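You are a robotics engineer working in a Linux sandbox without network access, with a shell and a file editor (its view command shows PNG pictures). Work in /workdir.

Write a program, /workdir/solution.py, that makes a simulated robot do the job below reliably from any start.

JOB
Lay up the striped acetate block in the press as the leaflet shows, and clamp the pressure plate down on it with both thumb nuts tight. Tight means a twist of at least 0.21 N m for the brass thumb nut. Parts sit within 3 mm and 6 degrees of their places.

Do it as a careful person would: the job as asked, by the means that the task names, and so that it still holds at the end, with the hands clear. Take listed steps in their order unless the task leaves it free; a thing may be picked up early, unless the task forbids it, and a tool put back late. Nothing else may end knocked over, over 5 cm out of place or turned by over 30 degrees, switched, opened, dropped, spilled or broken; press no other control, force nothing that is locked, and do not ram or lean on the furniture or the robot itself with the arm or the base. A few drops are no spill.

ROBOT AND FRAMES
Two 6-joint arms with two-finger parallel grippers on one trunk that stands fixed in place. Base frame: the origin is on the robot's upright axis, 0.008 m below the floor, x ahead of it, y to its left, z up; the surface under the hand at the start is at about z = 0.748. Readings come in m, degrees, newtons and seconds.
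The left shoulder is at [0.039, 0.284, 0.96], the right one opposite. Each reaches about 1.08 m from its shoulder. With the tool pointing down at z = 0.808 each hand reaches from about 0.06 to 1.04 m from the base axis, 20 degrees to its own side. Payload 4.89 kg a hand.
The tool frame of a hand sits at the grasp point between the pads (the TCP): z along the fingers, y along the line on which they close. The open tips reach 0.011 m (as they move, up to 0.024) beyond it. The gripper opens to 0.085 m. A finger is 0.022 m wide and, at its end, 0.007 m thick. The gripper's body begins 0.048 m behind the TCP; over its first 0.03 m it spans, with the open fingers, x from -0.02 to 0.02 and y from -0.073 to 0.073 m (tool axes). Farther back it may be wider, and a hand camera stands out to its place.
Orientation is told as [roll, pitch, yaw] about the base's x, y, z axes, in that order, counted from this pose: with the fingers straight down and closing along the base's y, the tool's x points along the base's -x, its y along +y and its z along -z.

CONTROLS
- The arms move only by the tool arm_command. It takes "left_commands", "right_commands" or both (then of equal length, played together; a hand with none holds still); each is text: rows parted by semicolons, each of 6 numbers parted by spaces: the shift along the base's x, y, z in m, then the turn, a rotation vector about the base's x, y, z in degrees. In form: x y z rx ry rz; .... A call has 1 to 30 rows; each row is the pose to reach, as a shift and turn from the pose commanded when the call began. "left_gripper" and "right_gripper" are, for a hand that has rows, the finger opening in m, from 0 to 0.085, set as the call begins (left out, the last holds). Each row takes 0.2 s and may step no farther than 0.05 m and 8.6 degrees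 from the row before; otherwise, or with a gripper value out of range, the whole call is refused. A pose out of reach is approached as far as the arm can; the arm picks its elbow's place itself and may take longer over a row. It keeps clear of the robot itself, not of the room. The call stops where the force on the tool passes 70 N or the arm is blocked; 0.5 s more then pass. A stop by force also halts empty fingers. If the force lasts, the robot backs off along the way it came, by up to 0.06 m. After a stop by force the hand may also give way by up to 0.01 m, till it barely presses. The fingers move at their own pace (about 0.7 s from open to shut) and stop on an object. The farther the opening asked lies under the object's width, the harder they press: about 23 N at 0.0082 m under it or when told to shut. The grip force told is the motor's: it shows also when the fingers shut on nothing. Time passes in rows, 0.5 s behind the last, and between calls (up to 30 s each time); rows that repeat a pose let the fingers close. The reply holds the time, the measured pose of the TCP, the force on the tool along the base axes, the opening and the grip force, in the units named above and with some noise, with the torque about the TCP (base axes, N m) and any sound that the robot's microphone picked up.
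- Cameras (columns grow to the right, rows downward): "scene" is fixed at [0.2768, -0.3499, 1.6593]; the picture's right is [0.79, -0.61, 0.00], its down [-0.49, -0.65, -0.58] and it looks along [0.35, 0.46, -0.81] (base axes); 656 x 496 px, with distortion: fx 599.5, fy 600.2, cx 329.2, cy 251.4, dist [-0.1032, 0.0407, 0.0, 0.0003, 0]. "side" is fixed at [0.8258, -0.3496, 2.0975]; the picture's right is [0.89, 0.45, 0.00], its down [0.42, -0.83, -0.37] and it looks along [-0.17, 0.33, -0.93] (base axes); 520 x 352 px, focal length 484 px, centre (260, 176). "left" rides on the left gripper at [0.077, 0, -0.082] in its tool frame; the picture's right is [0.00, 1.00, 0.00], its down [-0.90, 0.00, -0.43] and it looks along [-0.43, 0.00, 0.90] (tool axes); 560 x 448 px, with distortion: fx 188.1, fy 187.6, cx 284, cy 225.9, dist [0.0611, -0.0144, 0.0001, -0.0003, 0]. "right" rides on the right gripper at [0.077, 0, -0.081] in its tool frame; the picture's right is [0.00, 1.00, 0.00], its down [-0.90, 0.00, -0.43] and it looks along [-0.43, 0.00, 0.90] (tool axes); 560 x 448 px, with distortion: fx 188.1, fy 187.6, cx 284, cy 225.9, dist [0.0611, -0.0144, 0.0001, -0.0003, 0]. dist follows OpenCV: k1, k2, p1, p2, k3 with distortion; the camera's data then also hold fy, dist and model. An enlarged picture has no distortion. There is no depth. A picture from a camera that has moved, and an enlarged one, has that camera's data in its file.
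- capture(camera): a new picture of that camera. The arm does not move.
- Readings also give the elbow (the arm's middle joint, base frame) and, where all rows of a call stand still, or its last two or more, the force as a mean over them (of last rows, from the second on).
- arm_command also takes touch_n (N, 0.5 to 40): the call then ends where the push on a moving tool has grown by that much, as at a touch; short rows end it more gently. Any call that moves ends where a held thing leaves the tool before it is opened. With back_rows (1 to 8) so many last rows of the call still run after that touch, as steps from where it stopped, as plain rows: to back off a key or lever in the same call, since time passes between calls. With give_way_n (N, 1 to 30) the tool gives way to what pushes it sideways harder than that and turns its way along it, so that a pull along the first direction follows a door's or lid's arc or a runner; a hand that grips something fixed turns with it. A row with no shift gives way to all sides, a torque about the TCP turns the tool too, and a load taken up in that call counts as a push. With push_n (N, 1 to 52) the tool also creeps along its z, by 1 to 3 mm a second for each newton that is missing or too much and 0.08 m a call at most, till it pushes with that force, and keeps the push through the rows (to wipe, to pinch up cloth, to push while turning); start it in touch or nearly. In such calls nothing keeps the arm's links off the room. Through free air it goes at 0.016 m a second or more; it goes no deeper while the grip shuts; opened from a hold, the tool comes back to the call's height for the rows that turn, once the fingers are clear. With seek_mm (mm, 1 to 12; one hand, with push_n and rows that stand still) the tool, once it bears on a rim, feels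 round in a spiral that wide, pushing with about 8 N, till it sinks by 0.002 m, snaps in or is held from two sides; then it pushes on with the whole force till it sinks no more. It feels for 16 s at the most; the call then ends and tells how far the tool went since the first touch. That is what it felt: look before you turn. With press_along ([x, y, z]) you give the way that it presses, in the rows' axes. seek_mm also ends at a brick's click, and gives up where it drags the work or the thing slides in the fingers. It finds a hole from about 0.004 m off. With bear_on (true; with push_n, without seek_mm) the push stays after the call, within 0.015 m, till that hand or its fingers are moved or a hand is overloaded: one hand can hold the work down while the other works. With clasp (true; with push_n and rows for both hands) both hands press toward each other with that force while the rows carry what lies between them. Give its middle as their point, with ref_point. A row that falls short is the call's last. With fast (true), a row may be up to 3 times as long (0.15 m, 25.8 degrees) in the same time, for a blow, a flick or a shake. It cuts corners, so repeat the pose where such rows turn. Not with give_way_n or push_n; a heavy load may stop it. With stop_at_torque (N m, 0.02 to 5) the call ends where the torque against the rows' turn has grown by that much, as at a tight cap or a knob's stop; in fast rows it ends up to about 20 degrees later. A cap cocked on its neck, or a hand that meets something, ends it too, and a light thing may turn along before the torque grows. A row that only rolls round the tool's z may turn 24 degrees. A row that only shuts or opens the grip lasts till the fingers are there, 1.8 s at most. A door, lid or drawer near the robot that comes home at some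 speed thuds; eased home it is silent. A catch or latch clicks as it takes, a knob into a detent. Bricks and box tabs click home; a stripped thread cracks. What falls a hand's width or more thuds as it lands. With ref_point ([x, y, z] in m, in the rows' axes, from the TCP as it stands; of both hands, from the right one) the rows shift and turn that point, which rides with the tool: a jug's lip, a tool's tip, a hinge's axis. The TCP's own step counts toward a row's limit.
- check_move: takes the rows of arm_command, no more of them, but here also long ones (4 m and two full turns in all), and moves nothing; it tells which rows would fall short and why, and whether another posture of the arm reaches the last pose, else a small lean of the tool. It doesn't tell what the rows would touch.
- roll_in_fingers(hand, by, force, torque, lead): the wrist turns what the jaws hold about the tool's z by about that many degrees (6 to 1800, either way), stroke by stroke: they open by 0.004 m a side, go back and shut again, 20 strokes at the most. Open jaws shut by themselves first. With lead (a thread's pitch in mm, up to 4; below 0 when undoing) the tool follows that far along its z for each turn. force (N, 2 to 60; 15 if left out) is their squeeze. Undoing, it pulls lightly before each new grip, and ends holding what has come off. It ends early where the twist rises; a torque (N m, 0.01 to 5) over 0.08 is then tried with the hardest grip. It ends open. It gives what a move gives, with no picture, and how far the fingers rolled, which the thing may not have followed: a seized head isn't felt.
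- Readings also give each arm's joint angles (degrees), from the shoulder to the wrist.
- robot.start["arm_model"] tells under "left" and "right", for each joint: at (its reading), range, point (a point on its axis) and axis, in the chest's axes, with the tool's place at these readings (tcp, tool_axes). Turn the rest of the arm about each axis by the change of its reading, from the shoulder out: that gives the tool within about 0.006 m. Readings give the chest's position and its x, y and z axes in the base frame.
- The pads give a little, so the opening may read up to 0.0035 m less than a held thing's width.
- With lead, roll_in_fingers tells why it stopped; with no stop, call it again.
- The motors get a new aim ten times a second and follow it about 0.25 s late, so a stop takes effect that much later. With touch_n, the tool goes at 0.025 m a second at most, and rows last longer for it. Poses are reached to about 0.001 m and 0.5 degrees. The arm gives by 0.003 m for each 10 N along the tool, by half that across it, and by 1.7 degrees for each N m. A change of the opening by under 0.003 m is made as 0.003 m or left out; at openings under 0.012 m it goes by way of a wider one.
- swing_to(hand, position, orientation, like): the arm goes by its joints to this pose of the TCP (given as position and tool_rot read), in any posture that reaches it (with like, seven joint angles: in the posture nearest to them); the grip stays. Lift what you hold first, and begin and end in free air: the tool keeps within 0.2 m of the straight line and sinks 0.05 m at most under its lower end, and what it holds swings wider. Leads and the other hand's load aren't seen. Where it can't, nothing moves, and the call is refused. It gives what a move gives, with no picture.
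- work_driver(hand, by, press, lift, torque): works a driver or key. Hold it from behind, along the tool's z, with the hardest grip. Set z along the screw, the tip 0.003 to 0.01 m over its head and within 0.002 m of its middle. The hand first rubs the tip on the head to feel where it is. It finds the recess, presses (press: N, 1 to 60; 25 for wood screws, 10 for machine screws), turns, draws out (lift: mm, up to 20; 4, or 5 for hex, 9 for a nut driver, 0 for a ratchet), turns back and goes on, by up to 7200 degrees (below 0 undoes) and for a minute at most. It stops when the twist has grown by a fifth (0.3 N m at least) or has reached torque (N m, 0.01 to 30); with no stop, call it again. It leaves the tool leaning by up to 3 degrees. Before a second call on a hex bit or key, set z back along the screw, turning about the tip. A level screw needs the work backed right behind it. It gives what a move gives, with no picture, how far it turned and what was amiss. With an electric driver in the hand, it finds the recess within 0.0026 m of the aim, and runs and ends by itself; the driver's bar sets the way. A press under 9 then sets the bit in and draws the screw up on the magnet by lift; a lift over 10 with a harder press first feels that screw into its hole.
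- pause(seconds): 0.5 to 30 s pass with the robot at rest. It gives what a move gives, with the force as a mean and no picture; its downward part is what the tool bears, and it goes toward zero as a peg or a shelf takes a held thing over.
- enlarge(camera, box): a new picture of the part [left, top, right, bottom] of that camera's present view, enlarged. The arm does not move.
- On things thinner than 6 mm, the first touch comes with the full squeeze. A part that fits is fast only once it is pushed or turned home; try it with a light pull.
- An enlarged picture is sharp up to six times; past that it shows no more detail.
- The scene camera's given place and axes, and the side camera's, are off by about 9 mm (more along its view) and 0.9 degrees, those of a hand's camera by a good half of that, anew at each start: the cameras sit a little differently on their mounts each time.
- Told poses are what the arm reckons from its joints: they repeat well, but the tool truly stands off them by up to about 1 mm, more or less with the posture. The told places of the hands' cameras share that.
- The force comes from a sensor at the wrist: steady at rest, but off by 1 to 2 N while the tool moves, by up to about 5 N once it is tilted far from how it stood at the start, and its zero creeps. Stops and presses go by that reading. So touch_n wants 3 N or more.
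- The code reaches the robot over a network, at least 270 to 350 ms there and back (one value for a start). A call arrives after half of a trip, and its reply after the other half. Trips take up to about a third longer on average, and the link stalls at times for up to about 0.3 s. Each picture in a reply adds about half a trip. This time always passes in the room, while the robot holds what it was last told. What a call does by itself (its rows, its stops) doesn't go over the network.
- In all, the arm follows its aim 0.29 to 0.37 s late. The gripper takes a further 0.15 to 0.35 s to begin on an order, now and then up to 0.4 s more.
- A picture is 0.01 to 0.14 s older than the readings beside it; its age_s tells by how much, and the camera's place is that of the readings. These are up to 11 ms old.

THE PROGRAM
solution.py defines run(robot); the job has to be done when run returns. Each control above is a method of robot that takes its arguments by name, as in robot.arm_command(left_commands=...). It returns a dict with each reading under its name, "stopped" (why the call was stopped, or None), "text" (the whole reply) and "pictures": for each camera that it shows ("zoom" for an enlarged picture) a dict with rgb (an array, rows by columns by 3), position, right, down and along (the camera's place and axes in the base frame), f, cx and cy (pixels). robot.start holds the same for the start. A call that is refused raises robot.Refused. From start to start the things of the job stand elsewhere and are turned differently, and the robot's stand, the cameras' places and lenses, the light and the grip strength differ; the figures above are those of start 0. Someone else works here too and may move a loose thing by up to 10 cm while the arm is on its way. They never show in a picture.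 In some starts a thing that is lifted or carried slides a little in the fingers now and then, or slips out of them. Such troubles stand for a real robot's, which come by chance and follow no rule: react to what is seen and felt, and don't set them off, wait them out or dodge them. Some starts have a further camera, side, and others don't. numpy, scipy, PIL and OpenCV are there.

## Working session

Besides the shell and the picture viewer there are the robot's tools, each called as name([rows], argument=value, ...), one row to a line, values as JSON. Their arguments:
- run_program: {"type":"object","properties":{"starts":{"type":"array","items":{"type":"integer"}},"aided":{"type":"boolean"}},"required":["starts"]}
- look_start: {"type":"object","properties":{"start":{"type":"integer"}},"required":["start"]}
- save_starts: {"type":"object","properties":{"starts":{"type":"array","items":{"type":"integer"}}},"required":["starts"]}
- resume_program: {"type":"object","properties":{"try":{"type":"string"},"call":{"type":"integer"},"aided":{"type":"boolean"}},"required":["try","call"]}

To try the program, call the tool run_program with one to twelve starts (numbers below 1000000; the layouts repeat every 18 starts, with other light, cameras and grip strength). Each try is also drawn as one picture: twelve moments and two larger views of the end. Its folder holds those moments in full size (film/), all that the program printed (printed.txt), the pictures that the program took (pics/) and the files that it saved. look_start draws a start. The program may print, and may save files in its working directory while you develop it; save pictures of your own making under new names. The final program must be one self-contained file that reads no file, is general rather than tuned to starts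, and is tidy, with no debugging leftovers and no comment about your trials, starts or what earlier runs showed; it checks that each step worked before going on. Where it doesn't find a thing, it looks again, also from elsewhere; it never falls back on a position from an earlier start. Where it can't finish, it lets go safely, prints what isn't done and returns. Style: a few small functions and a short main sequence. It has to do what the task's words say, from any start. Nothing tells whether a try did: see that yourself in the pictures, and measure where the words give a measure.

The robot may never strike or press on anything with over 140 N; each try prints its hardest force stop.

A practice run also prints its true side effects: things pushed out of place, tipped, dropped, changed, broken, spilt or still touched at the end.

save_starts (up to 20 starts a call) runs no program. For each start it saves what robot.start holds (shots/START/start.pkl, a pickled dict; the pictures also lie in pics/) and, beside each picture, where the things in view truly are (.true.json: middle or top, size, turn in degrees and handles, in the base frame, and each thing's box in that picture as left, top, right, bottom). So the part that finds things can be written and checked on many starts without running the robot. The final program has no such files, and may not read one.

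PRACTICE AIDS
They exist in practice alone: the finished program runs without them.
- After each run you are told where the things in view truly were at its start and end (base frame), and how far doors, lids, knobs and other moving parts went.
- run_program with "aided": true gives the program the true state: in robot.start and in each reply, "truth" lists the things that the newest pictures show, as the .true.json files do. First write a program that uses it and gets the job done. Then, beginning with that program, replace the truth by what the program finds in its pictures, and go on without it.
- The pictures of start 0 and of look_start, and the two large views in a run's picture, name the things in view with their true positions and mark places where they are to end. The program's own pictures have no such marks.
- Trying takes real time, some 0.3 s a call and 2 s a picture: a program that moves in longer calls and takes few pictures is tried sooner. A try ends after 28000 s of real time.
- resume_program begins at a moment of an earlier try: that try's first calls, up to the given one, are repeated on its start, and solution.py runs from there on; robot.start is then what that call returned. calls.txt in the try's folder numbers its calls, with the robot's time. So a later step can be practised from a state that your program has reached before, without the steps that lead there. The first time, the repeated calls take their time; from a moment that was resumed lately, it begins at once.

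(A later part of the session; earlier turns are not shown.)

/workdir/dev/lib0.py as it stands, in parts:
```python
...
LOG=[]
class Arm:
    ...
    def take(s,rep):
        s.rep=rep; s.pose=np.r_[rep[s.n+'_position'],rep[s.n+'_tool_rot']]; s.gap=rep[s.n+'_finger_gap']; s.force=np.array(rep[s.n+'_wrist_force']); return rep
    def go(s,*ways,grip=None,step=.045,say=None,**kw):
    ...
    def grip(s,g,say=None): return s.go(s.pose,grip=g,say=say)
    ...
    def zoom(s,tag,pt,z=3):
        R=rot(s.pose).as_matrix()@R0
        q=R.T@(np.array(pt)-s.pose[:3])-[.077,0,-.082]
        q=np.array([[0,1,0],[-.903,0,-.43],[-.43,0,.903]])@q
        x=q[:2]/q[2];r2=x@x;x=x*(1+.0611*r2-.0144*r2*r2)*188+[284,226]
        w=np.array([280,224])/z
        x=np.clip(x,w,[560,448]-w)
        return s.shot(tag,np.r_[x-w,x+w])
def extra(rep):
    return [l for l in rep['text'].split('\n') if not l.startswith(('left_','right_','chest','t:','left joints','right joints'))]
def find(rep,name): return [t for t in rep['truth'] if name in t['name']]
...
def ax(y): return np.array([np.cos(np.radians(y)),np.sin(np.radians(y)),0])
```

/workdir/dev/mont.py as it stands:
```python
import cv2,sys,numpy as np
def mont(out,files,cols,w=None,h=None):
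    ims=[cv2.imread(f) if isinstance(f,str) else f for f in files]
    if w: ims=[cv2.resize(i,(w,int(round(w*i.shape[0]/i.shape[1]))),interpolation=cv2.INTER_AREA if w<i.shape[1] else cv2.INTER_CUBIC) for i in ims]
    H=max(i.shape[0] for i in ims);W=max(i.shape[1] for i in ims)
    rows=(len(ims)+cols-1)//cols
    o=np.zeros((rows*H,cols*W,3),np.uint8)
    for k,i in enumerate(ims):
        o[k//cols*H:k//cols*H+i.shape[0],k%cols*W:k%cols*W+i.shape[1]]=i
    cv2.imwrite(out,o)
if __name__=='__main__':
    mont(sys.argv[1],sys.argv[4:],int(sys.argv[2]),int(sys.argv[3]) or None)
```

View /workdir/v/a.png

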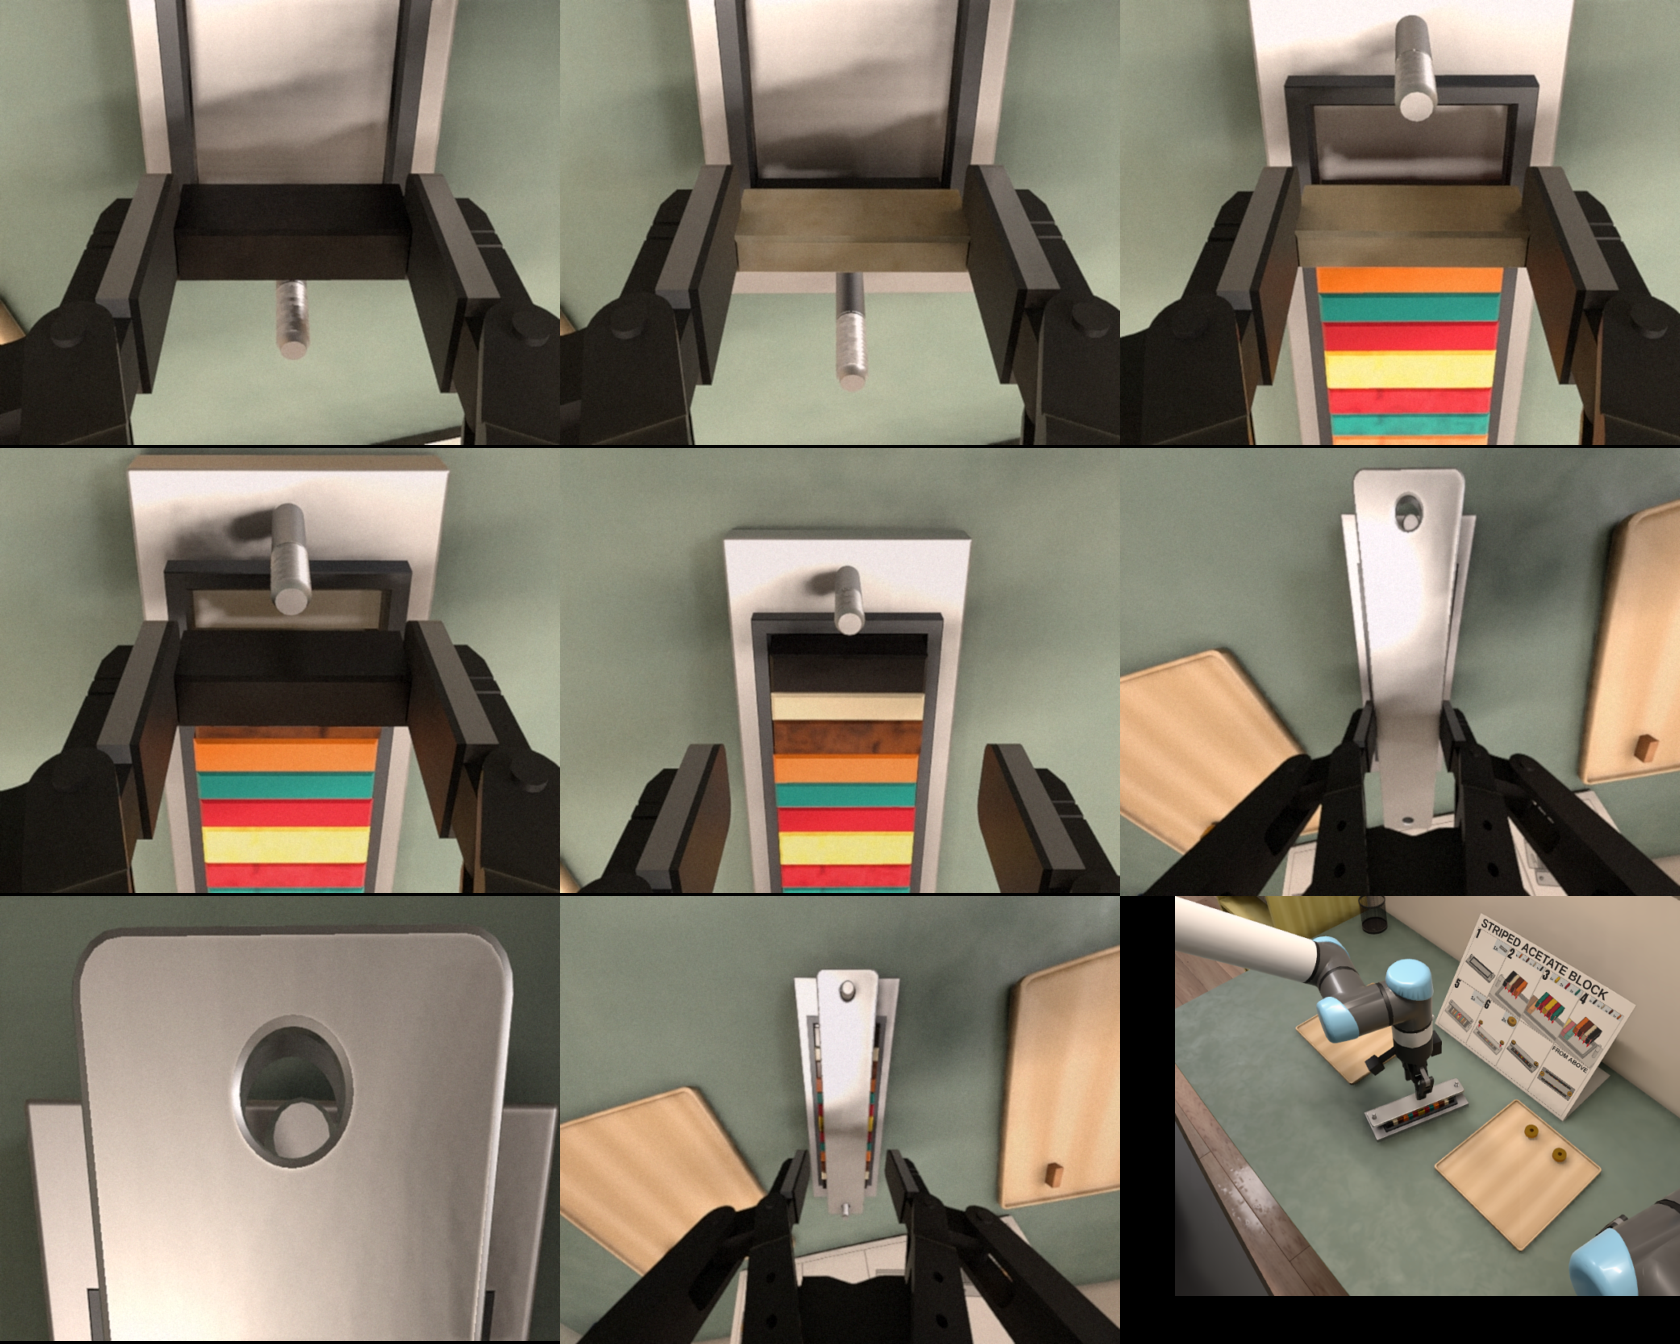

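```bash
cd /workdir; cat > dev/e3.py <<'E'
import sys
def P(xy,z,yaw): return np.r_[xy[0],xy[1],z,0,0,yaw]
def tr(rep): print('   ',[(t['name'][:8],t['centre'],t['yaw'],t['tilt'],{k:v for k,v in t.items() if k not in('name','centre','yaw','tilt','size','box','foot_top_z')}) for t in rep['truth'] if 'bar' not in t['name']])
def run(robot):
    sys.stdout=open('out.txt','w',buffering=1)
    L,R=Arm(robot,'left'),Arm(robot,'right')
    R.go([.6,-.3,1.0,0,0,0],[.36,-.29,1.1,0,0,0],say='park')
    c=np.array([.6176,.1596,.748]);y=-12.2;z0=.748;u=ax(y);H=z0+.11
    L.go(P([.77,-.09],H,0),grip=.045);L.zoom('nuts',[.779,-.09,.76],3);tr(LOG[-1])
    nuts=find(LOG[-1],'nut')
    L.go([.70,-.09,z0+.06,0,-30,0]);L.zoom('nuts',[.779,-.046,.76],5)
    for n,s in zip(nuts,(1,-1)):
        p=np.array(n['centre']);zt=n['foot_top_z'][1]
        L.go(P(L.pose,H,0),P(p,H,0),P(p,zt+.04,0),grip=.045,say='hover');L.zoom('pre',p,4)
        L.go(P(p,zt+.0239-.011,0),step=.01,touch_n=6,say='down');L.grip(.02,'grip')
        q=c+s*.1*u;zz=z0+.054+.015+.0129
        L.go(P(p,H,0),P(q,H,y),P(q,zz+.012,y),say='over');L.zoom('held',q+[0,0,.062],4);tr(LOG[-1])
        L.go(P(q,zz+.003,y),say='trim')
        L.go(P(q,zz-.01,y),step=.002,touch_n=5,say='seat');print('sunk',zz-L.pose[2]);L.zoom('seat',q+[0,0,.062],4);tr(LOG[-1])
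        for k in range(5):
            r=L.take(robot.roll_in_fingers(hand='left',by=360 if k==0 else 1800,lead=1.25,torque=.3))
            print('roll',r['t'],L.pose,L.force,L.gap,r['left_ft_torque'],r['stopped'],extra(r));L.zoom('roll',q+[0,0,.055],4);tr(LOG[-1])
            if 'twist' in r['text'] and k>0: break
        L.go(P(L.pose,H,L.pose[5]),grip=.045)
E
cat dev/lib0.py dev/e3.py > solution.py
```

```text
(no output)
```

resume_program(try="005_start0", call=170, aided=true)

```text
start 0: the program ran to its end; ended at 556 s after 25 calls; force stops 0; side effects: none; picture: runs/006_start0/film.png
truly, at the start (base frame, m): acetate press middle [0.618, 0.16, 0.775], turned 168.0 degrees; black acetate bar middle [0.623, -0.159, 0.762], turned -88.0 degrees; cream acetate bar middle [0.658, 0.456, 0.762], turned -117.0 degrees; brown acetate bar middle [0.703, -0.152, 0.762], turned -84.0 degrees; orange acetate bar middle [0.652, 0.492, 0.762], turned -88.0 degrees; teal acetate bar middle [0.569, 0.531, 0.762], turned -86.0 degrees; red acetate bar middle [0.606, -0.008, 0.762], turned -94.0 degrees; yellow acetate bar middle [0.583, 0.348, 0.762], turned -88.0 degrees; red acetate bar middle [0.572, 0.485, 0.762], turned -86.0 degrees; teal acetate bar middle [0.731, -0.009, 0.762], turned -152.0 degrees; orange acetate bar middle [0.7, 0.373, 0.762], turned 177.0 degrees; brown acetate bar middle [0.701, 0.281, 0.757], turned -157.0 degrees; cream acetate bar middle [0.673, -0.051, 0.762], turned -177.0 degrees; black acetate bar middle [0.6, -0.061, 0.762], turned 68.0 degrees; pressure plate middle [0.74, 0.452, 0.767], turned -86.0 degrees; brass thumb nut middle [0.779, -0.046, 0.761], turned -86.0 degrees
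truly, at the end (base frame, m): acetate press middle [0.618, 0.159, 0.775], turned 168.0 degrees; black acetate bar middle [0.691, 0.143, 0.771], turned -12.0 degrees; cream acetate bar middle [0.679, 0.146, 0.771], turned 168.0 degrees; brown acetate bar middle [0.667, 0.148, 0.771], turned -12.0 degrees; orange acetate bar middle [0.655, 0.152, 0.771], turned -12.0 degrees; teal acetate bar middle [0.644, 0.154, 0.771], turned -12.0 degrees; red acetate bar middle [0.632, 0.156, 0.771], turned -12.0 degrees; yellow acetate bar middle [0.619, 0.159, 0.771], turned -12.0 degrees; red acetate bar middle [0.605, 0.162, 0.771], turned -12.0 degrees; teal acetate bar middle [0.594, 0.164, 0.771], turned 168.0 degrees; orange acetate bar middle [0.582, 0.167, 0.771], turned 168.0 degrees; brown acetate bar middle [0.57, 0.17, 0.771], turned 168.0 degrees; cream acetate bar middle [0.558, 0.172, 0.771], turned 168.0 degrees; black acetate bar middle [0.546, 0.175, 0.771], turned -12.0 degrees; pressure plate middle [0.619, 0.16, 0.796], turned -12.0 degrees; brass thumb nut middle [0.716, 0.138, 0.795], turned -138.0 degrees
```

```bash
cd /workdir; D=$(ls -d runs/* | tail -1); cat $D/out.txt | sed 's/(left hand): the force.*//' | cut -c1-530
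```

```text
park t 295.8 pose [ 0.3594 -0.2898  1.0998  0.1    -0.2    -0.1   ] err [-0.6  0.2 -0.2  0.1 -0.2 -0.1] F [0.4 0.6 0.2] gap 0.0851 0.1 None ['stops so far: 1']
    [('acetate ', [0.618, 0.16, 0.775], 168.0, 0, {}), ('pressure', [0.618, 0.16, 0.784], -12.0, 0, {}), ('brass th', [0.779, -0.046, 0.761], -86.0, 0, {})]
hover t 304.7 pose [ 0.7791 -0.0456  0.8079  0.      0.4     0.2   ] err [ 0.1  0.4 -0.1  0.   0.4  0.2] F [-0.1 -0.3  0.2] gap 0.0455 0.0 None ['stops so far: 1']
down t 307.3 pose [ 0.7792 -0.0455  0.7805 -0.3     0.     -0.3   ] err [ 0.2  0.5 -0.4 -0.3  0.  -0.3] F [ 0.4 -0.1  0.6] gap 0.0455 0.0 None ['stops so far: 1']
grip t 309.1 pose [ 0.7792 -0.0457  0.7808  0.1    -0.3    -0.3   ] err [ 0.  -0.2  0.3  0.4 -0.3  0. ] F [ 0.4 -0.3  0.8] gap 0.0301 21.8 None ['stops so far: 1']
over t 311.7 pose [  0.7153   0.1385   0.8424  -0.1      0.4    -11.9   ] err [-0.   0.   0.5 -0.1  0.4  0.3] F [ 0.8  0.  -0.3] gap 0.0301 22.3 None ['stops so far: 1']
    [('acetate ', [0.618, 0.16, 0.775], 168.0, 0, {}), ('pressure', [0.618, 0.16, 0.784], -12.0, 0, {}), ('brass th', [0.715, 0.138, 0.822], -97.0, 1, {})]
trim t 313.6 pose [  0.7154   0.1382   0.8325  -0.3     -0.1    -12.4   ] err [ 0.1 -0.3 -0.4 -0.3 -0.1 -0.2] F [ 0.1 -0.2  0.2] gap 0.0301 22.5 None ['stops so far: 1']
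seat t 315.9 pose [  0.7155   0.1383   0.8235   0.1     -0.3    -12.4   ] err [ 0.2 -0.2  3.6  0.1 -0.3 -0.2] F [ 0.3 -0.1  0.1] gap 0.0297 22.1 stopped in row 7 
sunk 0.006400000000000072
    [('acetate ', [0.618, 0.159, 0.775], 168.0, 0, {}), ('pressure', [0.618, 0.16, 0.784], -12.0, 0, {}), ('brass th', [0.716, 0.138, 0.803], -97.0, 0, {})]
roll 346.9 [  0.7154   0.138    0.8229   0.5      0.4    -12.2   ] [ 0.3 -0.5  0.1] 0.0451 [0.07, 0.05, -0.02] None ['stops so far: 1', 'fingers rolled: 360.0', 'strokes: 4']
    [('acetate ', [0.618, 0.159, 0.775], 168.0, 0, {}), ('pressure', [0.618, 0.16, 0.784], -12.0, 0, {}), ('brass th', [0.716, 0.138, 0.802], -95.0, 0, {})]
roll 415.2 [   0.7154    0.1384    0.8209    0.2       0.1    -162.6   ] [ 0.7 -0.3  0.2] 0.0448 [0.05, 0.08, -0.01] None ['stops so far: 1', 'fingers rolled: 1050.0', 'strokes: 7']
    [('acetate ', [0.618, 0.159, 0.775], 168.0, 0, {}), ('pressure', [0.618, 0.16, 0.784], -12.0, 0, {}), ('brass th', [0.716, 0.138, 0.799], -62.0, 0, {})]
roll 480.5 [   0.7155    0.1388    0.8183    0.5      -0.2    -162.4   ] [ 0.6 -0.1 -0.2] 0.0448 [0.04, 0.07, -0.02] None ['stops so far: 1', 'fingers rolled: 900.0', 'strokes: 6']
    [('acetate ', [0.618, 0.159, 0.775], 168.0, 0, {}), ('pressure', [0.618, 0.159, 0.788], -12.0, 3, {}), ('brass th', [0.716, 0.138, 0.795], 119.0, 0, {})]
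roll 522.6 [   0.7158    0.1388    0.818     0.1      -0.6    -139.    ] [-0.1 -0.5  0.1] 0.0451 [0.08, -0.04, 0.0] it turns too hard, or the strokes slip, at about 0.26 N m ['stops so far: 1', 'fingers rolled: 320.0', 'strokes: 4', 'stopped: it turns too hard, or the strokes slip, at about 0.26 N m']
    [('acetate ', [0.618, 0.159, 0.775], 168.0, 0, {}), ('pressure', [0.619, 0.16, 0.793], -12.0, 6, {}), ('brass th', [0.716, 0.138, 0.795], -56.0, 0, {})]
roll 553.7 [   0.7157    0.1388    0.818    -0.5      -0.1    -117.3   ] [ 0.5 -0.5  0.1] 0.0451 [0.07, 0.07, 0.0] it turns too hard, or the strokes slip, at about 0.27 N m ['stops so far: 1', 'fingers rolled: 128.0', 'strokes: 3', 'stopped: it turns too hard, or the strokes slip, at about 0.27 N m']
    [('acetate ', [0.618, 0.159, 0.775], 168.0, 0, {}), ('pressure', [0.619, 0.16, 0.796], -12.0, 8, {}), ('brass th', [0.716, 0.138, 0.795], -138.0, 0, {})]
```

```bash
cd /workdir; python3 - <<'E'
import pickle,sys,glob,cv2; sys.path.insert(0,'dev')
from mont import mont
L=pickle.load(open('runs/006_start0/log.pkl','rb'))
print(len(L))
mont('v/a.png',[L[i]['pic']['rgb'][...,::-1] for i in (0,1,2,3,4,7)],3)
E
cat runs/006_start0/calls.txt | head -5
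```

```text
10
1 1.6 s arm_command
2 6.4 s arm_command
3 6.8 s enlarge
4 8.9 s arm_command
5 10.7 s arm_command
```

View /workdir/v/a.png

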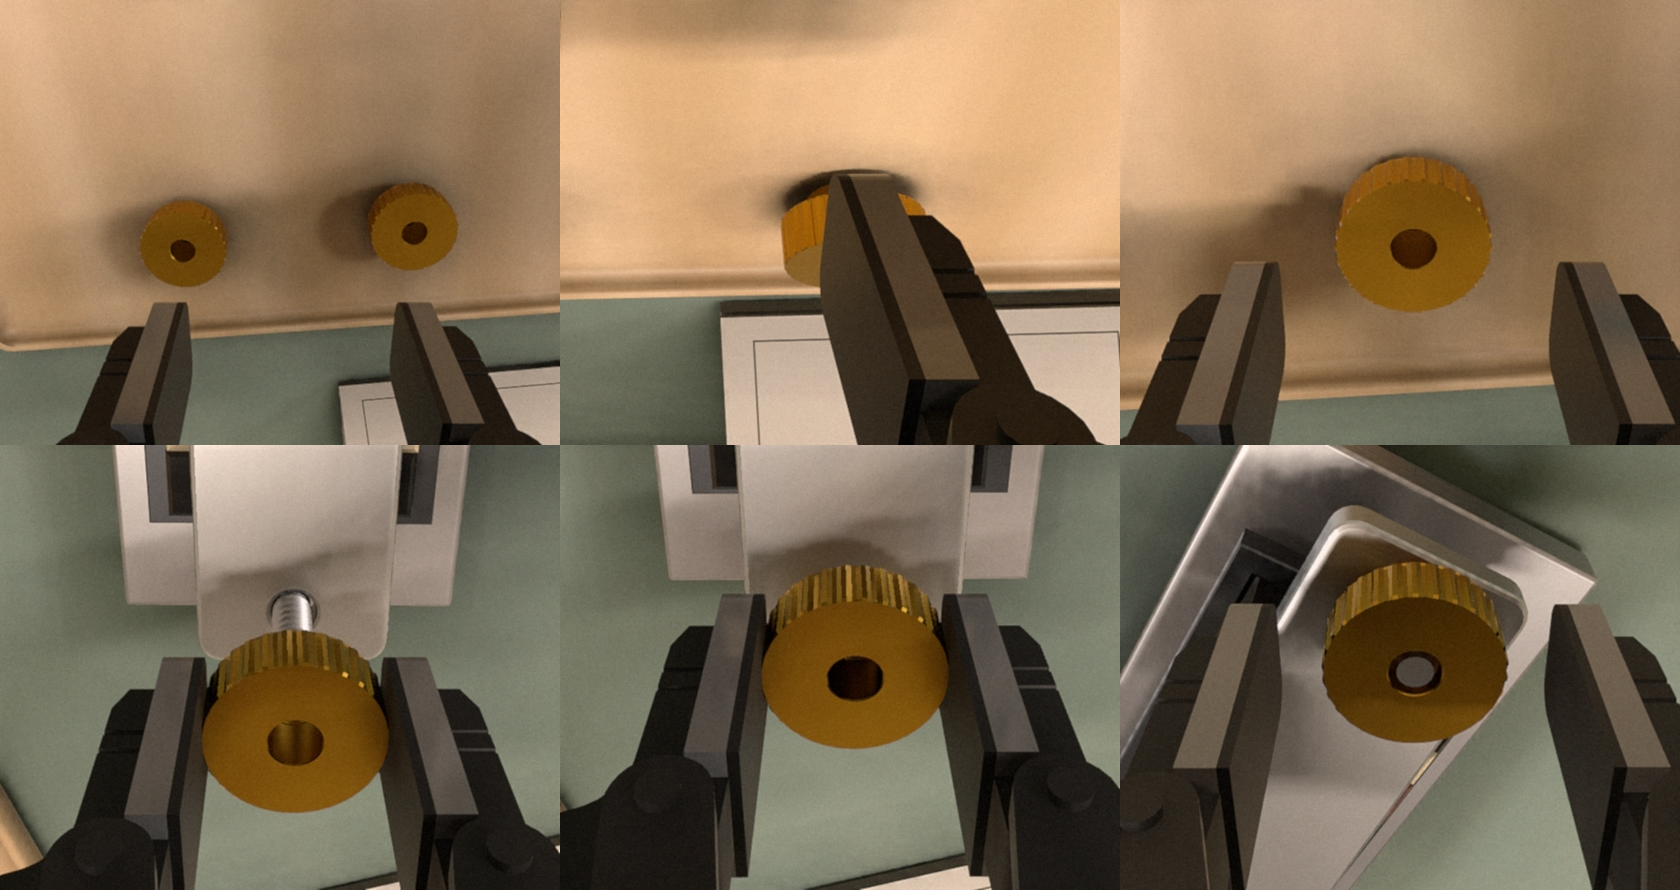

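```bash
cd /workdir; python3 - <<'E'
import pickle,numpy as np
p=pickle.load(open('runs/006_start0/log.pkl','rb'))[0]['pic']
def hit(u,v):
    d=p['along']+p['right']*(u-p['cx'])/p['f']+p['down']*(v-p['cy'])/p['f']
    return p['position']+d*(.768-p['position'][2])/d[2]
print(hit(182,251)-hit(414,233)+[.779,-.046,0])
q=hit(182,251)-hit(414,233)+[.779,-.046,0]
open('dev/e4.py','w').write('''
import sys,time
def P(xy,z,yaw): return np.r_[xy[0],xy[1],z,0,0,yaw]
def tr(rep): return [(t['name'][:5],t['centre'],t['yaw'],t['tilt']) for t in rep['truth'] if 'bar' not in t['name']]
def spin(L,by,dz,rate=23,**kw):
    n=int(np.ceil(abs(by)/rate))
    rows=';'.join('0 0 %%f 0 0 %%f'%%(dz*k/n,by*k/n) for k in range(1,n+1))
    return L.take(L.r.arm_command(left_commands=rows,**kw))
def run(robot):
    sys.stdout=open('out.txt','w',buffering=1)
    L,R=Arm(robot,'left'),Arm(robot,'right')
    R.go([.6,-.3,1.0,0,0,0],[.36,-.29,1.1,0,0,0])
    c=np.array([.6176,.1596,.748]);y=-12.2;z0=.748;u=ax(y);H=z0+.11;zz=z0+.054+.015+.0139
    for p,s in zip(([.779,-.046],[%f,%f]),(1,-1)):
        zt=.768
        L.go(P(L.pose,H,L.pose[5]),P(p,H,0),P(p,zt+.04,0),grip=.045)
        L.go(P(p,zt+.0239-.010,0),step=.01,touch_n=6);L.grip(.02)
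        q=c+s*.1*u
        L.go(P(p,H,0),P(q,H,130),P(q,zz+.012,130))
        L.go(P(q,zz+.003,130))
        L.go(P(q,zz-.01,130),step=.002,touch_n=5);print('sunk',zz-L.pose[2]);L.zoom('seat',q+[0,0,.062],4);zs=L.pose[2]
        for k in range(6):
            t0=time.time()
            r=spin(L,-280,-.00125*280/360,stop_at_torque=.1,**(dict(fast=True,rate=25) if s<0 else {}))
            print('turn',r['t'],L.pose,L.force,L.gap,r['left_ft_torque'],r['stopped'],tr(r)[1:],round(time.time()-t0,1))
            L.grip(.04)
            if k==5: break
            r=spin(L,130-L.pose[5],0)
            L.go(P(q,zs-.00125*280/360*(k+1),130));L.grip(0)
            print(round(time.time()-t0,1))
    for k in range(2):
        r=spin(L,130-L.pose[5],0);L.go(P(q,L.pose[2],130));L.grip(0)
        for j in range(14):
            r=spin(L,-20,-.00125*20/360,rate=10)
            print('fine',r['t'],L.pose[[2,5]],L.force,L.gap,r['left_gripper_force'],r['left_ft_torque'][2],r['stopped'],[(t[1][2],t[2],t[3]) for t in tr(r)],extra(r)[1:])
            if abs(r['left_ft_torque'][2])>.4: break
        L.grip(.04)
'''%tuple(q[:2]))
E
cat dev/lib0.py dev/e4.py > solution.py
```

```text
[ 0.78519096 -0.12577875  0.        ]
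```

resume_program(try="005_start0", call=170, aided=true)

```text
start 0: the program ran to its end; ended at 521 s after 106 calls; force stops 0; side effects: none; picture: runs/007_start0/film.png
truly, at the start (base frame, m): acetate press middle [0.618, 0.16, 0.775], turned 168.0 degrees; black acetate bar middle [0.623, -0.159, 0.762], turned -88.0 degrees; cream acetate bar middle [0.658, 0.456, 0.762], turned -117.0 degrees; brown acetate bar middle [0.703, -0.152, 0.762], turned -84.0 degrees; orange acetate bar middle [0.652, 0.492, 0.762], turned -88.0 degrees; teal acetate bar middle [0.569, 0.531, 0.762], turned -86.0 degrees; red acetate bar middle [0.606, -0.008, 0.762], turned -94.0 degrees; yellow acetate bar middle [0.583, 0.348, 0.762], turned -88.0 degrees; red acetate bar middle [0.572, 0.485, 0.762], turned -86.0 degrees; teal acetate bar middle [0.731, -0.009, 0.762], turned -152.0 degrees; orange acetate bar middle [0.7, 0.373, 0.762], turned 177.0 degrees; brown acetate bar middle [0.701, 0.281, 0.757], turned -157.0 degrees; cream acetate bar middle [0.673, -0.051, 0.762], turned -177.0 degrees; black acetate bar middle [0.6, -0.061, 0.762], turned 68.0 degrees; pressure plate middle [0.74, 0.452, 0.767], turned -86.0 degrees; brass thumb nut middle [0.779, -0.046, 0.761], turned -86.0 degrees
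truly, at the end (base frame, m): acetate press middle [0.618, 0.159, 0.775], turned 168.0 degrees; black acetate bar middle [0.691, 0.143, 0.771], turned -12.0 degrees; cream acetate bar middle [0.679, 0.146, 0.771], turned 168.0 degrees; brown acetate bar middle [0.668, 0.148, 0.771], turned -12.0 degrees; orange acetate bar middle [0.655, 0.152, 0.771], turned -12.0 degrees; teal acetate bar middle [0.644, 0.154, 0.771], turned -12.0 degrees; red acetate bar middle [0.632, 0.156, 0.771], turned -12.0 degrees; yellow acetate bar middle [0.619, 0.159, 0.771], turned -12.0 degrees; red acetate bar middle [0.605, 0.162, 0.771], turned -12.0 degrees; teal acetate bar middle [0.594, 0.164, 0.771], turned 168.0 degrees; orange acetate bar middle [0.582, 0.167, 0.771], turned 168.0 degrees; brown acetate bar middle [0.57, 0.17, 0.771], turned 168.0 degrees; cream acetate bar middle [0.558, 0.172, 0.771], turned 168.0 degrees; black acetate bar middle [0.546, 0.175, 0.771], turned -12.0 degrees; pressure plate middle [0.617, 0.159, 0.785], turned -12.0 degrees; brass thumb nut middle [0.715, 0.138, 0.798], turned 165.0 degrees
```

```bash
cd /workdir; D=$(ls -d runs/* | tail -1); cat $D/out.txt | sed 's/(left hand): the force.*//' | cut -c1-300
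```

```text
None t 310.9 pose [  0.7152   0.1385   0.8252   0.1      0.     130.3   ] err [-0.1  0.   4.3  0.1  0.   0.3] F [0.1 0.1 0.7] gap 0.0297 21.8 stopped in row 7 
sunk 0.005700000000000038
turn 315.9 [   0.7153    0.1379    0.8243   -0.4       0.4    -149.8   ] [0.  0.1 0.6] 0.0297 [0.02, 0.06, 0.02] None [('press', [0.618, 0.16, 0.784], -12.0, 0), ('brass', [0.716, 0.138, 0.802], 126.0, 0)] 15.7
25.0
turn 329.6 [   0.7147    0.1379    0.8229    0.        0.     -150.5   ] [-1.4 -2.3  0.6] 0.0301 [0.0, 0.07, -0.05] None [('press', [0.618, 0.16, 0.784], -12.0, 0), ('brass', [0.716, 0.138, 0.801], -155.0, 0)] 17.2
25.3
turn 341.2 [   0.7152    0.138     0.8218    0.       -0.2    -150.    ] [0.8 0.3 0.2] 0.0301 [-0.01, 0.09, 0.01] None [('press', [0.618, 0.16, 0.784], -12.0, 0), ('brass', [0.716, 0.138, 0.801], -75.0, 0)] 11.9
20.2
turn 352.9 [   0.715     0.1382    0.8214    0.1       0.     -150.1   ] [-1.2 -2.6  0.3] 0.0297 [0.06, 0.04, 0.02] None [('press', [0.618, 0.16, 0.784], -12.0, 0), ('brass', [0.716, 0.138, 0.8], 5.0, 0)] 12.6
20.4
turn 364.6 [   0.7147    0.1379    0.8201    0.1       0.     -150.    ] [-0.9 -1.9  0.3] 0.0301 [0.02, 0.12, -0.01] None [('press', [0.618, 0.16, 0.784], -12.0, 0), ('brass', [0.716, 0.138, 0.799], 85.0, 0)] 11.7
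20.1
turn 376.8 [   0.7151    0.1382    0.8194   -0.1       0.     -150.    ] [0.3 0.3 0.2] 0.0297 [-0.02, 0.09, 0.03] None [('press', [0.618, 0.16, 0.784], -12.0, 0), ('brass', [0.716, 0.138, 0.798], 165.0, 0)] 13.4
None t 397.1 pose [  0.5202   0.1804   0.8249   0.       0.3    130.3   ] err [ 0.3 -0.3  4.   0.   0.3  0.3] F [ 0.5 -0.2  0.3] gap 0.0301 20.2 stopped in row 7 
sunk 0.006000000000000116
turn 402.0 [   0.52      0.1809    0.824    -0.3       0.4    -149.8   ] [2.  1.8 0. ] 0.0297 [0.06, -0.05, 0.04] None [('press', [0.618, 0.16, 0.784], -12.0, 0), ('brass', [0.715, 0.138, 0.798], 165.0, 0)] 15.8
24.7
turn 414.4 [   0.52      0.1808    0.8229    0.       -0.2    -150.2   ] [ 0.3 -0.5  0.7] 0.0301 [0.08, 0.0, 0.04] None [('press', [0.618, 0.16, 0.784], -12.0, 0), ('brass', [0.715, 0.138, 0.798], 165.0, 0)] 14.8
23.0
turn 425.8 [   0.52      0.1808    0.8229   -0.2       0.2    -150.1   ] [ 0.6 -0.8  0. ] 0.0301 [0.12, 0.03, 0.02] None [('press', [0.618, 0.16, 0.784], -12.0, 0), ('brass', [0.715, 0.138, 0.798], 165.0, 0)] 12.5
21.4
turn 438.7 [   0.5198    0.1808    0.8211    0.        0.1    -150.1   ] [-0.1 -0.7  2.7] 0.0301 [0.12, 0.05, 0.03] None [('press', [0.618, 0.16, 0.784], -12.0, 0), ('brass', [0.715, 0.138, 0.798], 165.0, 0)] 15.5
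23.7
turn 449.9 [   0.5198    0.1807    0.8204    0.1      -0.1    -150.1   ] [-0.2 -0.3  0.2] 0.0301 [0.05, 0.02, 0.03] None [('press', [0.618, 0.16, 0.784], -12.0, 0), ('brass', [0.715, 0.138, 0.798], 165.0, 0)] 11.3
19.2
turn 462.8 [   0.5206    0.1809    0.8195   -0.1       0.6    -150.3   ] [ 2.2  2.  -0.1] 0.0297 [0.07, 0.09, 0.0] None [('press', [0.618, 0.16, 0.784], -12.0, 0), ('brass', [0.715, 0.138, 0.798], 165.0, 0)] 18.1
fine 472.5 [  0.819 109.8  ] [ 0.3 -0.2  0.2] 0.0301 22.6 0.01 None [(0.775, 168.0, 0), (0.784, -12.0, 0), (0.798, 165.0, 0)] []
fine 473.9 [ 0.8189 89.8   ] [-0.1 -0.4  0.1] 0.0301 22.6 -0.01 None [(0.775, 168.0, 0), (0.784, -12.0, 0), (0.798, 165.0, 0)] []
fine 475.3 [ 0.8188 69.8   ] [-0.1 -0.5  0.2] 0.0301 23.2 0.03 None [(0.775, 168.0, 0), (0.784, -12.0, 0), (0.798, 165.0, 0)] []
fine 476.8 [ 0.8188 49.9   ] [-0.6 -0.1  0.5] 0.0301 22.9 0.0 None [(0.775, 168.0, 0), (0.784, -12.0, 0), (0.798, 165.0, 0)] []
fine 478.2 [ 0.8187 29.9   ] [ 0.2 -0.3  0.3] 0.0301 22.4 0.03 None [(0.775, 168.0, 0), (0.784, -12.0, 0), (0.798, 165.0, 0)] []
fine 479.6 [ 0.8186 10.1   ] [-0.2  0.4 -0.2] 0.0301 22.7 0.02 None [(0.775, 168.0, 0), (0.784, -12.0, 0), (0.798, 165.0, 0)] []
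fine 481.0 [ 0.8186 -9.9   ] [-1.7  2.5  0.1] 0.0301 22.6 0.02 None [(0.775, 168.0, 0), (0.784, -12.0, 0), (0.798, 165.0, 0)] []
fine 482.4 [  0.8185 -29.7   ] [-1.7  1.8  0.8] 0.0301 22.8 0.02 None [(0.775, 168.0, 0), (0.784, -12.0, 0), (0.798, 165.0, 0)] []
fine 483.8 [  0.8184 -49.9   ] [-1.7  2.1  0.5] 0.0301 22.5 0.02 None [(0.775, 168.0, 0), (0.784, -12.0, 0), (0.798, 165.0, 0)] []
fine 485.2 [  0.8183 -70.    ] [-0.4  0.3  0.7] 0.0301 23.0 0.04 None [(0.775, 168.0, 0), (0.784, -12.0, 0), (0.798, 165.0, 0)] []
fine 486.7 [  0.8183 -89.9   ] [-0.3  0.4  3.1] 0.0301 22.9 0.03 None [(0.775, 168.0, 0), (0.784, -12.0, 0), (0.798, 165.0, 0)] []
fine 488.1 [   0.8182 -110.2   ] [ 0.1 -0.1  2.9] 0.0301 22.6 0.03 None [(0.775, 168.0, 0), (0.784, -12.0, 0), (0.798, 165.0, 0)] []
fine 489.6 [   0.8182 -130.3   ] [0.2 0.1 3.3] 0.0301 22.6 0.02 None [(0.775, 168.0, 0), (0.784, -12.0, 0), (0.798, 165.0, 0)] []
fine 491.1 [   0.8182 -150.3   ] [-0.3 -0.1  2.7] 0.0301 22.9 0.01 None [(0.775, 168.0, 0), (0.784, -12.0, 0), (0.798, 165.0, 0)] []
fine 500.5 [  0.8175 110.    ] [ 0.6 -0.2 -0.1] 0.0297 22.6 0.0 None [(0.775, 168.0, 0), (0.784, -12.0, 0), (0.798, 165.0, 0)] []
fine 502.0 [ 0.8174 89.7   ] [-0.1 -0.4  0.1] 0.0297 22.9 0.0 None [(0.775, 168.0, 0), (0.784, -12.0, 0), (0.798, 165.0, 0)] []
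fine 503.4 [ 0.8174 69.7   ] [ 0.1 -0.4  0.3] 0.0297 22.7 0.03 None [(0.775, 168.0, 0), (0.784, -12.0, 0), (0.798, 165.0, 0)] []
fine 504.8 [ 0.8173 49.9   ] [ 0.  -0.2  0.1] 0.0297 23.0 0.02 None [(0.775, 168.0, 0), (0.784, -12.0, 0), (0.798, 165.0, 0)] []
fine 506.2 [ 0.8172 30.    ] [ 0.  -0.2 -0.1] 0.0297 22.7 0.01 None [(0.775, 168.0, 0), (0.784, -12.0, 0), (0.798, 165.0, 0)] []
fine 507.6 [ 0.8172 10.1   ] [0.  0.3 0.4] 0.0297 22.7 0.01 None [(0.775, 168.0, 0), (0.784, -12.0, 0), (0.798, 165.0, 0)] []
fine 509.1 [  0.8171 -10.1   ] [ 0.3 -0.4 -0.2] 0.0297 23.1 0.03 None [(0.775, 168.0, 0), (0.784, -12.0, 0), (0.798, 165.0, 0)] []
fine 510.5 [  0.817 -30.2  ] [ 0.4 -0.1  0.4] 0.0297 22.7 0.0 None [(0.775, 168.0, 0), (0.785, -12.0, 0), (0.798, 165.0, 0)] []
fine 511.9 [  0.817 -50.2  ] [2.2 2.6 0.1] 0.0297 22.5 0.04 None [(0.775, 168.0, 0), (0.785, -12.0, 0), (0.798, 165.0, 0)] []
fine 513.3 [  0.8169 -70.1   ] [2.6 2.3 0. ] 0.0297 22.6 0.03 None [(0.775, 168.0, 0), (0.785, -12.0, 0), (0.798, 165.0, 0)] []
fine 514.7 [  0.8167 -90.1   ] [ 1.7  1.9 -0.2] 0.0297 22.4 0.04 None [(0.775, 168.0, 0), (0.785, -12.0, 0), (0.798, 165.0, 0)] []
fine 516.1 [   0.8167 -110.    ] [1.9 2.6 0.2] 0.0297 22.9 0.06 None [(0.775, 168.0, 0), (0.785, -12.0, 1), (0.798, 165.0, 0)] []
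fine 517.5 [   0.8166 -130.1   ] [ 1.3  1.8 -0.2] 0.0297 22.5 0.09 None [(0.775, 168.0, 0), (0.785, -12.0, 1), (0.798, 165.0, 0)] []
fine 519.0 [   0.8166 -149.7   ] [-0.6 -0.2  0.1] 0.0301 23.0 0.18 None [(0.775, 168.0, 0), (0.785, -12.0, 1), (0.798, 165.0, 0)] []
```

```bash
cd /workdir; tail -1 runs/007_start0/calls.txt; python3 - <<'E'
s=open('dev/e4.py').read()
s=s[:s.index('def run')]+'''
def run(robot):
    sys.stdout=open('out.txt','w',buffering=1)
    L,R=Arm(robot,'left'),Arm(robot,'right')
    c=np.array([.6176,.1594,.748]);y=-12.2;z0=.748;u=ax(y);H=z0+.11
    def show(r): print(L.pose[[2,5]],L.force,L.gap,r['left_gripper_force'],'T',r['left_ft_torque'][2],r['stopped'],[(t[2],t[3]) for t in tr(r)],extra(r)[1:3] if not r['stopped'] else '')
    q=c+.1*u
    L.go(P(L.pose,H,L.pose[5]));spin(L,120-L.pose[5],0);L.go(P(q,H,120),P(q,.8194,120));L.grip(0)
    show(spin(L,-260,-.0009,stop_at_torque=.1));L.grip(.04);spin(L,120-L.pose[5],0);L.go(P(q,L.pose[2],120));L.grip(0)
    show(spin(L,-260,-.0009,stop_at_torque=.1));L.grip(.04);spin(L,120-L.pose[5],0);L.go(P(q,L.pose[2],120));L.grip(0)
    for j in range(16):
        show(spin(L,-10,0,rate=5))
    show(L.take(robot.pause(seconds=1)))
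    L.grip(.04);show(L.take(robot.pause(seconds=1)))
    L.zoom('tight',q+[0,0,.05],4)
    print('near')
    q=c-.1*u
    L.go(P(L.pose,H,L.pose[5]));spin(L,120-L.pose[5],0);L.go(P(q,H,120),P(q,.8170,120));L.grip(0)
    show(L.take(robot.pause(seconds=1)))
    show(spin(L,-60,0,rate=2,stop_at_torque=.25));show(L.take(robot.pause(seconds=1)))
    for j in range(6):
        show(spin(L,-10,0,rate=5))
    L.grip(.04);show(L.take(robot.pause(seconds=1)))
    r=L.take(robot.roll_in_fingers(hand='left',by=90,lead=1.25,torque=.24,force=60));show(r);print(extra(r))
'''
open('dev/e5.py','w').write(s)
E
cat dev/lib0.py dev/e5.py > solution.py
```

```text
276 520.5 s arm_command
```

resume_program(try="007_start0", call=276, aided=true)

```text
start 0: the program ran to its end; ended at 611 s after 50 calls; force stops 0; side effects: none; picture: runs/008_start0/film.png
truly, at the start (base frame, m): acetate press middle [0.618, 0.16, 0.775], turned 168.0 degrees; black acetate bar middle [0.623, -0.159, 0.762], turned -88.0 degrees; cream acetate bar middle [0.658, 0.456, 0.762], turned -117.0 degrees; brown acetate bar middle [0.703, -0.152, 0.762], turned -84.0 degrees; orange acetate bar middle [0.652, 0.492, 0.762], turned -88.0 degrees; teal acetate bar middle [0.569, 0.531, 0.762], turned -86.0 degrees; red acetate bar middle [0.606, -0.008, 0.762], turned -94.0 degrees; yellow acetate bar middle [0.583, 0.348, 0.762], turned -88.0 degrees; red acetate bar middle [0.572, 0.485, 0.762], turned -86.0 degrees; teal acetate bar middle [0.731, -0.009, 0.762], turned -152.0 degrees; orange acetate bar middle [0.7, 0.373, 0.762], turned 177.0 degrees; brown acetate bar middle [0.701, 0.281, 0.757], turned -157.0 degrees; cream acetate bar middle [0.673, -0.051, 0.762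], turned -177.0 degrees; black acetate bar middle [0.6, -0.061, 0.762], turned 68.0 degrees; pressure plate middle [0.74, 0.452, 0.767], turned -86.0 degrees; brass thumb nut middle [0.779, -0.046, 0.761], turned -86.0 degrees
truly, at the end (base frame, m): acetate press middle [0.618, 0.159, 0.775], turned 168.0 degrees; black acetate bar middle [0.691, 0.143, 0.771], turned -12.0 degrees; cream acetate bar middle [0.679, 0.146, 0.771], turned 168.0 degrees; brown acetate bar middle [0.667, 0.148, 0.771], turned -12.0 degrees; orange acetate bar middle [0.655, 0.152, 0.771], turned -12.0 degrees; teal acetate bar middle [0.644, 0.154, 0.771], turned -12.0 degrees; red acetate bar middle [0.632, 0.156, 0.771], turned -12.0 degrees; yellow acetate bar middle [0.619, 0.159, 0.771], turned -12.0 degrees; red acetate bar middle [0.605, 0.162, 0.771], turned -12.0 degrees; teal acetate bar middle [0.594, 0.164, 0.771], turned 168.0 degrees; orange acetate bar middle [0.582, 0.167, 0.771], turned 168.0 degrees; brown acetate bar middle [0.57, 0.17, 0.771], turned 168.0 degrees; cream acetate bar middle [0.558, 0.172, 0.771], turned 168.0 degrees; black acetate bar middle [0.546, 0.175, 0.771], turned -12.0 degrees; pressure plate middle [0.617, 0.159, 0.785], turned -12.0 degrees; brass thumb nut middle [0.715, 0.138, 0.797], turned -14.0 degrees
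```

```bash
cd /workdir; D=$(ls -d runs/* | tail -1); cat $D/out.txt | cut -c1-300
```

```text
[ 0.8188 64.7   ] [0.3 0.  0.2] 0.0297 23.3 T -0.09 stopped in row 4 (left hand): the torque grew by the amount asked; the commanded pose is now the measured one [(168.0, 0), (-12.0, 1), (110.0, 0)] 
[  0.8188 114.1   ] [0.6 0.  0.9] 0.0297 22.7 T -0.04 stopped in row 2 (left hand): the torque grew by the amount asked; the commanded pose is now the measured one [(168.0, 0), (-12.0, 1), (105.0, 0)] 
[  0.8188 110.3   ] [ 0.3 -0.3  0. ] 0.0297 22.9 T 0.07 None [(168.0, 0), (-12.0, 1), (100.0, 0)] []
[  0.8188 100.4   ] [ 0.2 -0.2  0.4] 0.0297 22.6 T 0.07 None [(168.0, 0), (-12.0, 1), (91.0, 0)] []
[ 0.8188 90.2   ] [ 0.3 -0.2  0.4] 0.0297 22.8 T 0.08 None [(168.0, 0), (-12.0, 1), (82.0, 0)] []
[ 0.8187 80.5   ] [ 0.3 -0.6  0.1] 0.0297 23.1 T 0.08 None [(168.0, 0), (-12.0, 0), (72.0, 0)] []
[ 0.8187 70.4   ] [ 0.7 -0.5  0.4] 0.0297 22.6 T 0.07 None [(168.0, 0), (-12.0, 0), (63.0, 0)] []
[ 0.8187 60.4   ] [ 0.8 -0.5  0.1] 0.0297 22.9 T 0.08 None [(168.0, 0), (-12.0, 0), (53.0, 0)] []
[ 0.8186 50.3   ] [0.  0.1 0.2] 0.0297 23.5 T 0.11 None [(168.0, 0), (-12.0, 0), (44.0, 0)] []
[ 0.8186 40.5   ] [ 0.5 -0.7  0.5] 0.0297 22.9 T 0.12 None [(168.0, 0), (-12.0, 0), (34.0, 0)] []
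[ 0.8186 30.3   ] [0.2 0.  0.2] 0.0297 23.0 T 0.11 None [(168.0, 0), (-12.0, 0), (25.0, 0)] []
[ 0.8185 20.4   ] [ 0.7 -0.6  0.2] 0.0301 22.7 T 0.14 None [(168.0, 0), (-12.0, 0), (15.0, 0)] []
[ 0.8185 10.4   ] [ 0.9  0.5 -0.2] 0.0301 22.8 T 0.15 None [(168.0, 0), (-12.0, 0), (6.0, 0)] []
[0.8185 0.4   ] [ 0.3 -0.8  0.5] 0.0301 23.1 T 0.15 None [(168.0, 0), (-12.0, 0), (-3.0, 0)] []
[ 0.8185 -9.5   ] [ 0.4 -0.7  0.2] 0.0297 22.9 T 0.13 None [(168.0, 0), (-12.0, 0), (-4.0, 0)] []
[  0.8184 -19.6   ] [ 0.6 -0.7 -0.3] 0.0297 22.8 T 0.13 None [(168.0, 0), (-12.0, 0), (-7.0, 0)] []
[  0.8184 -29.6   ] [ 0.7 -0.4  0.5] 0.0301 22.3 T 0.12 None [(168.0, 0), (-12.0, 0), (-13.0, 0)] []
[  0.8184 -39.7   ] [ 0.3 -0.5 -0.1] 0.0297 23.0 T 0.1 None [(168.0, 0), (-12.0, 0), (-14.0, 0)] []
[  0.8184 -39.8   ] [ 0.  -0.3 -0.1] 0.0297 23.2 T 0.02 None [(168.0, 0), (-12.0, 0), (-14.0, 0)] []
[  0.8184 -39.8   ] [ 0.1 -0.4  0.2] 0.0399 0.1 T 0.0 None [(168.0, 0), (-12.0, 0), (-14.0, 0)] []
near
[  0.8178 119.9   ] [2.8 0.3 0.3] 0.0301 22.7 T 0.02 None [(168.0, 0), (-12.0, 0), (-14.0, 0)] []
[  0.8177 102.3   ] [ 0.4 -0.1  0. ] 0.0301 22.5 T -0.09 stopped in row 10 (left hand): the torque grew by the amount asked; the commanded pose is now the measured one [(168.0, 0), (-12.0, 0), (-14.0, 0)] 
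[  0.8177 102.4   ] [-0.3 -0.2  0.5] 0.0301 22.4 T 0.01 None [(168.0, 0), (-12.0, 0), (-14.0, 0)] []
[ 0.8177 92.5   ] [ 0.7 -0.5  0.3] 0.0301 22.6 T 0.08 None [(168.0, 0), (-12.0, 0), (-14.0, 0)] []
[ 0.8177 82.7   ] [ 0.1 -0.3  0.6] 0.0301 23.0 T 0.17 None [(168.0, 0), (-12.0, 0), (-14.0, 0)] []
[ 0.8177 72.9   ] [ 0.4 -0.5  0.2] 0.0297 22.9 T 0.16 None [(168.0, 0), (-12.0, 0), (-14.0, 0)] []
[ 0.8178 62.9   ] [ 0.3 -0.1  0.3] 0.0301 22.8 T 0.16 None [(168.0, 0), (-12.0, 0), (-14.0, 0)] []
[ 0.8178 52.7   ] [ 0.5 -0.2  0.4] 0.0297 22.5 T 0.11 None [(168.0, 0), (-12.0, 0), (-14.0, 0)] []
[ 0.8178 42.8   ] [0.1 0.  0.3] 0.0301 23.0 T 0.15 None [(168.0, 0), (-12.0, 0), (-14.0, 0)] []
[ 0.8178 42.3   ] [0.  0.1 0.2] 0.0399 0.0 T 0.0 None [(168.0, 0), (-12.0, 0), (-14.0, 0)] []
[  0.8178 -47.3   ] [ 0.4 -0.3 -0.1] 0.0451 0.0 T -0.02 None [(168.0, 0), (-12.0, 0), (-14.0, 0)] ['fingers rolled: 90.0', 'strokes: 2']
['stops so far: 1', 'fingers rolled: 90.0', 'strokes: 2']
```

```bash
cd /workdir; python3 - <<'E'
s=open('dev/e4.py').read()
s=s[:s.index('def run')]+'''
def run(robot):
    sys.stdout=open('out.txt','w',buffering=1)
    L,R=Arm(robot,'left'),Arm(robot,'right')
    c=np.array([.6176,.1594,.748]);y=-12.2;z0=.748;u=ax(y);H=z0+.11
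    def show(r,a=''): print(a,L.pose[[2,5]],L.force[2],'T',r['left_ft_torque'][2],(r['stopped'] or '')[:45],[(t[2],t[3]) for t in tr(r)],extra(r)[1:3] if not r['stopped'] else '')
    def regrip(q):
        L.grip(.04);spin(L,120-L.pose[5]+1e-3,0);L.go(P(q,L.pose[2],120));L.grip(0)
    q=c-.1*u
    L.grip(0);show(spin(L,200,.0007),'undo');L.grip(.04)
    q=c+.1*u
    L.go(P(L.pose,H,L.pose[5]));spin(L,120-L.pose[5],0);L.go(P(q,H,120),P(q,.8184,120));L.grip(0)
    show(spin(L,-260,-.0009,stop_at_torque=.1));regrip(q)
    show(spin(L,-260,-.0009,rate=10,stop_at_torque=.1));regrip(q)
    for T in (.1,.15,.2,.2,.25,.25,.3,.3,.35,.4,.5):
        show(spin(L,-45,0,rate=1.5,stop_at_torque=T),T);robot.pause(seconds=1)
        if L.pose[5]<-90: regrip(q)
    regrip(q)
    for T in (.3,.35,.4,.5):
        show(spin(L,-60,0,rate=6,stop_at_torque=T),('fast',T));robot.pause(seconds=1)
    regrip(q)
    for T in (.2,.25,.3):
        show(spin(L,-18,0,rate=.6,stop_at_torque=T),('slow',T));robot.pause(seconds=1)
    L.grip(.04)
    r=L.take(robot.roll_in_fingers(hand='left',by=360,lead=1.25,torque=.24));show(r);print(extra(r))
'''
open('dev/e5.py','w').write(s)
E
cat dev/lib0.py dev/e5.py > solution.py
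```

```text
(no output)
```

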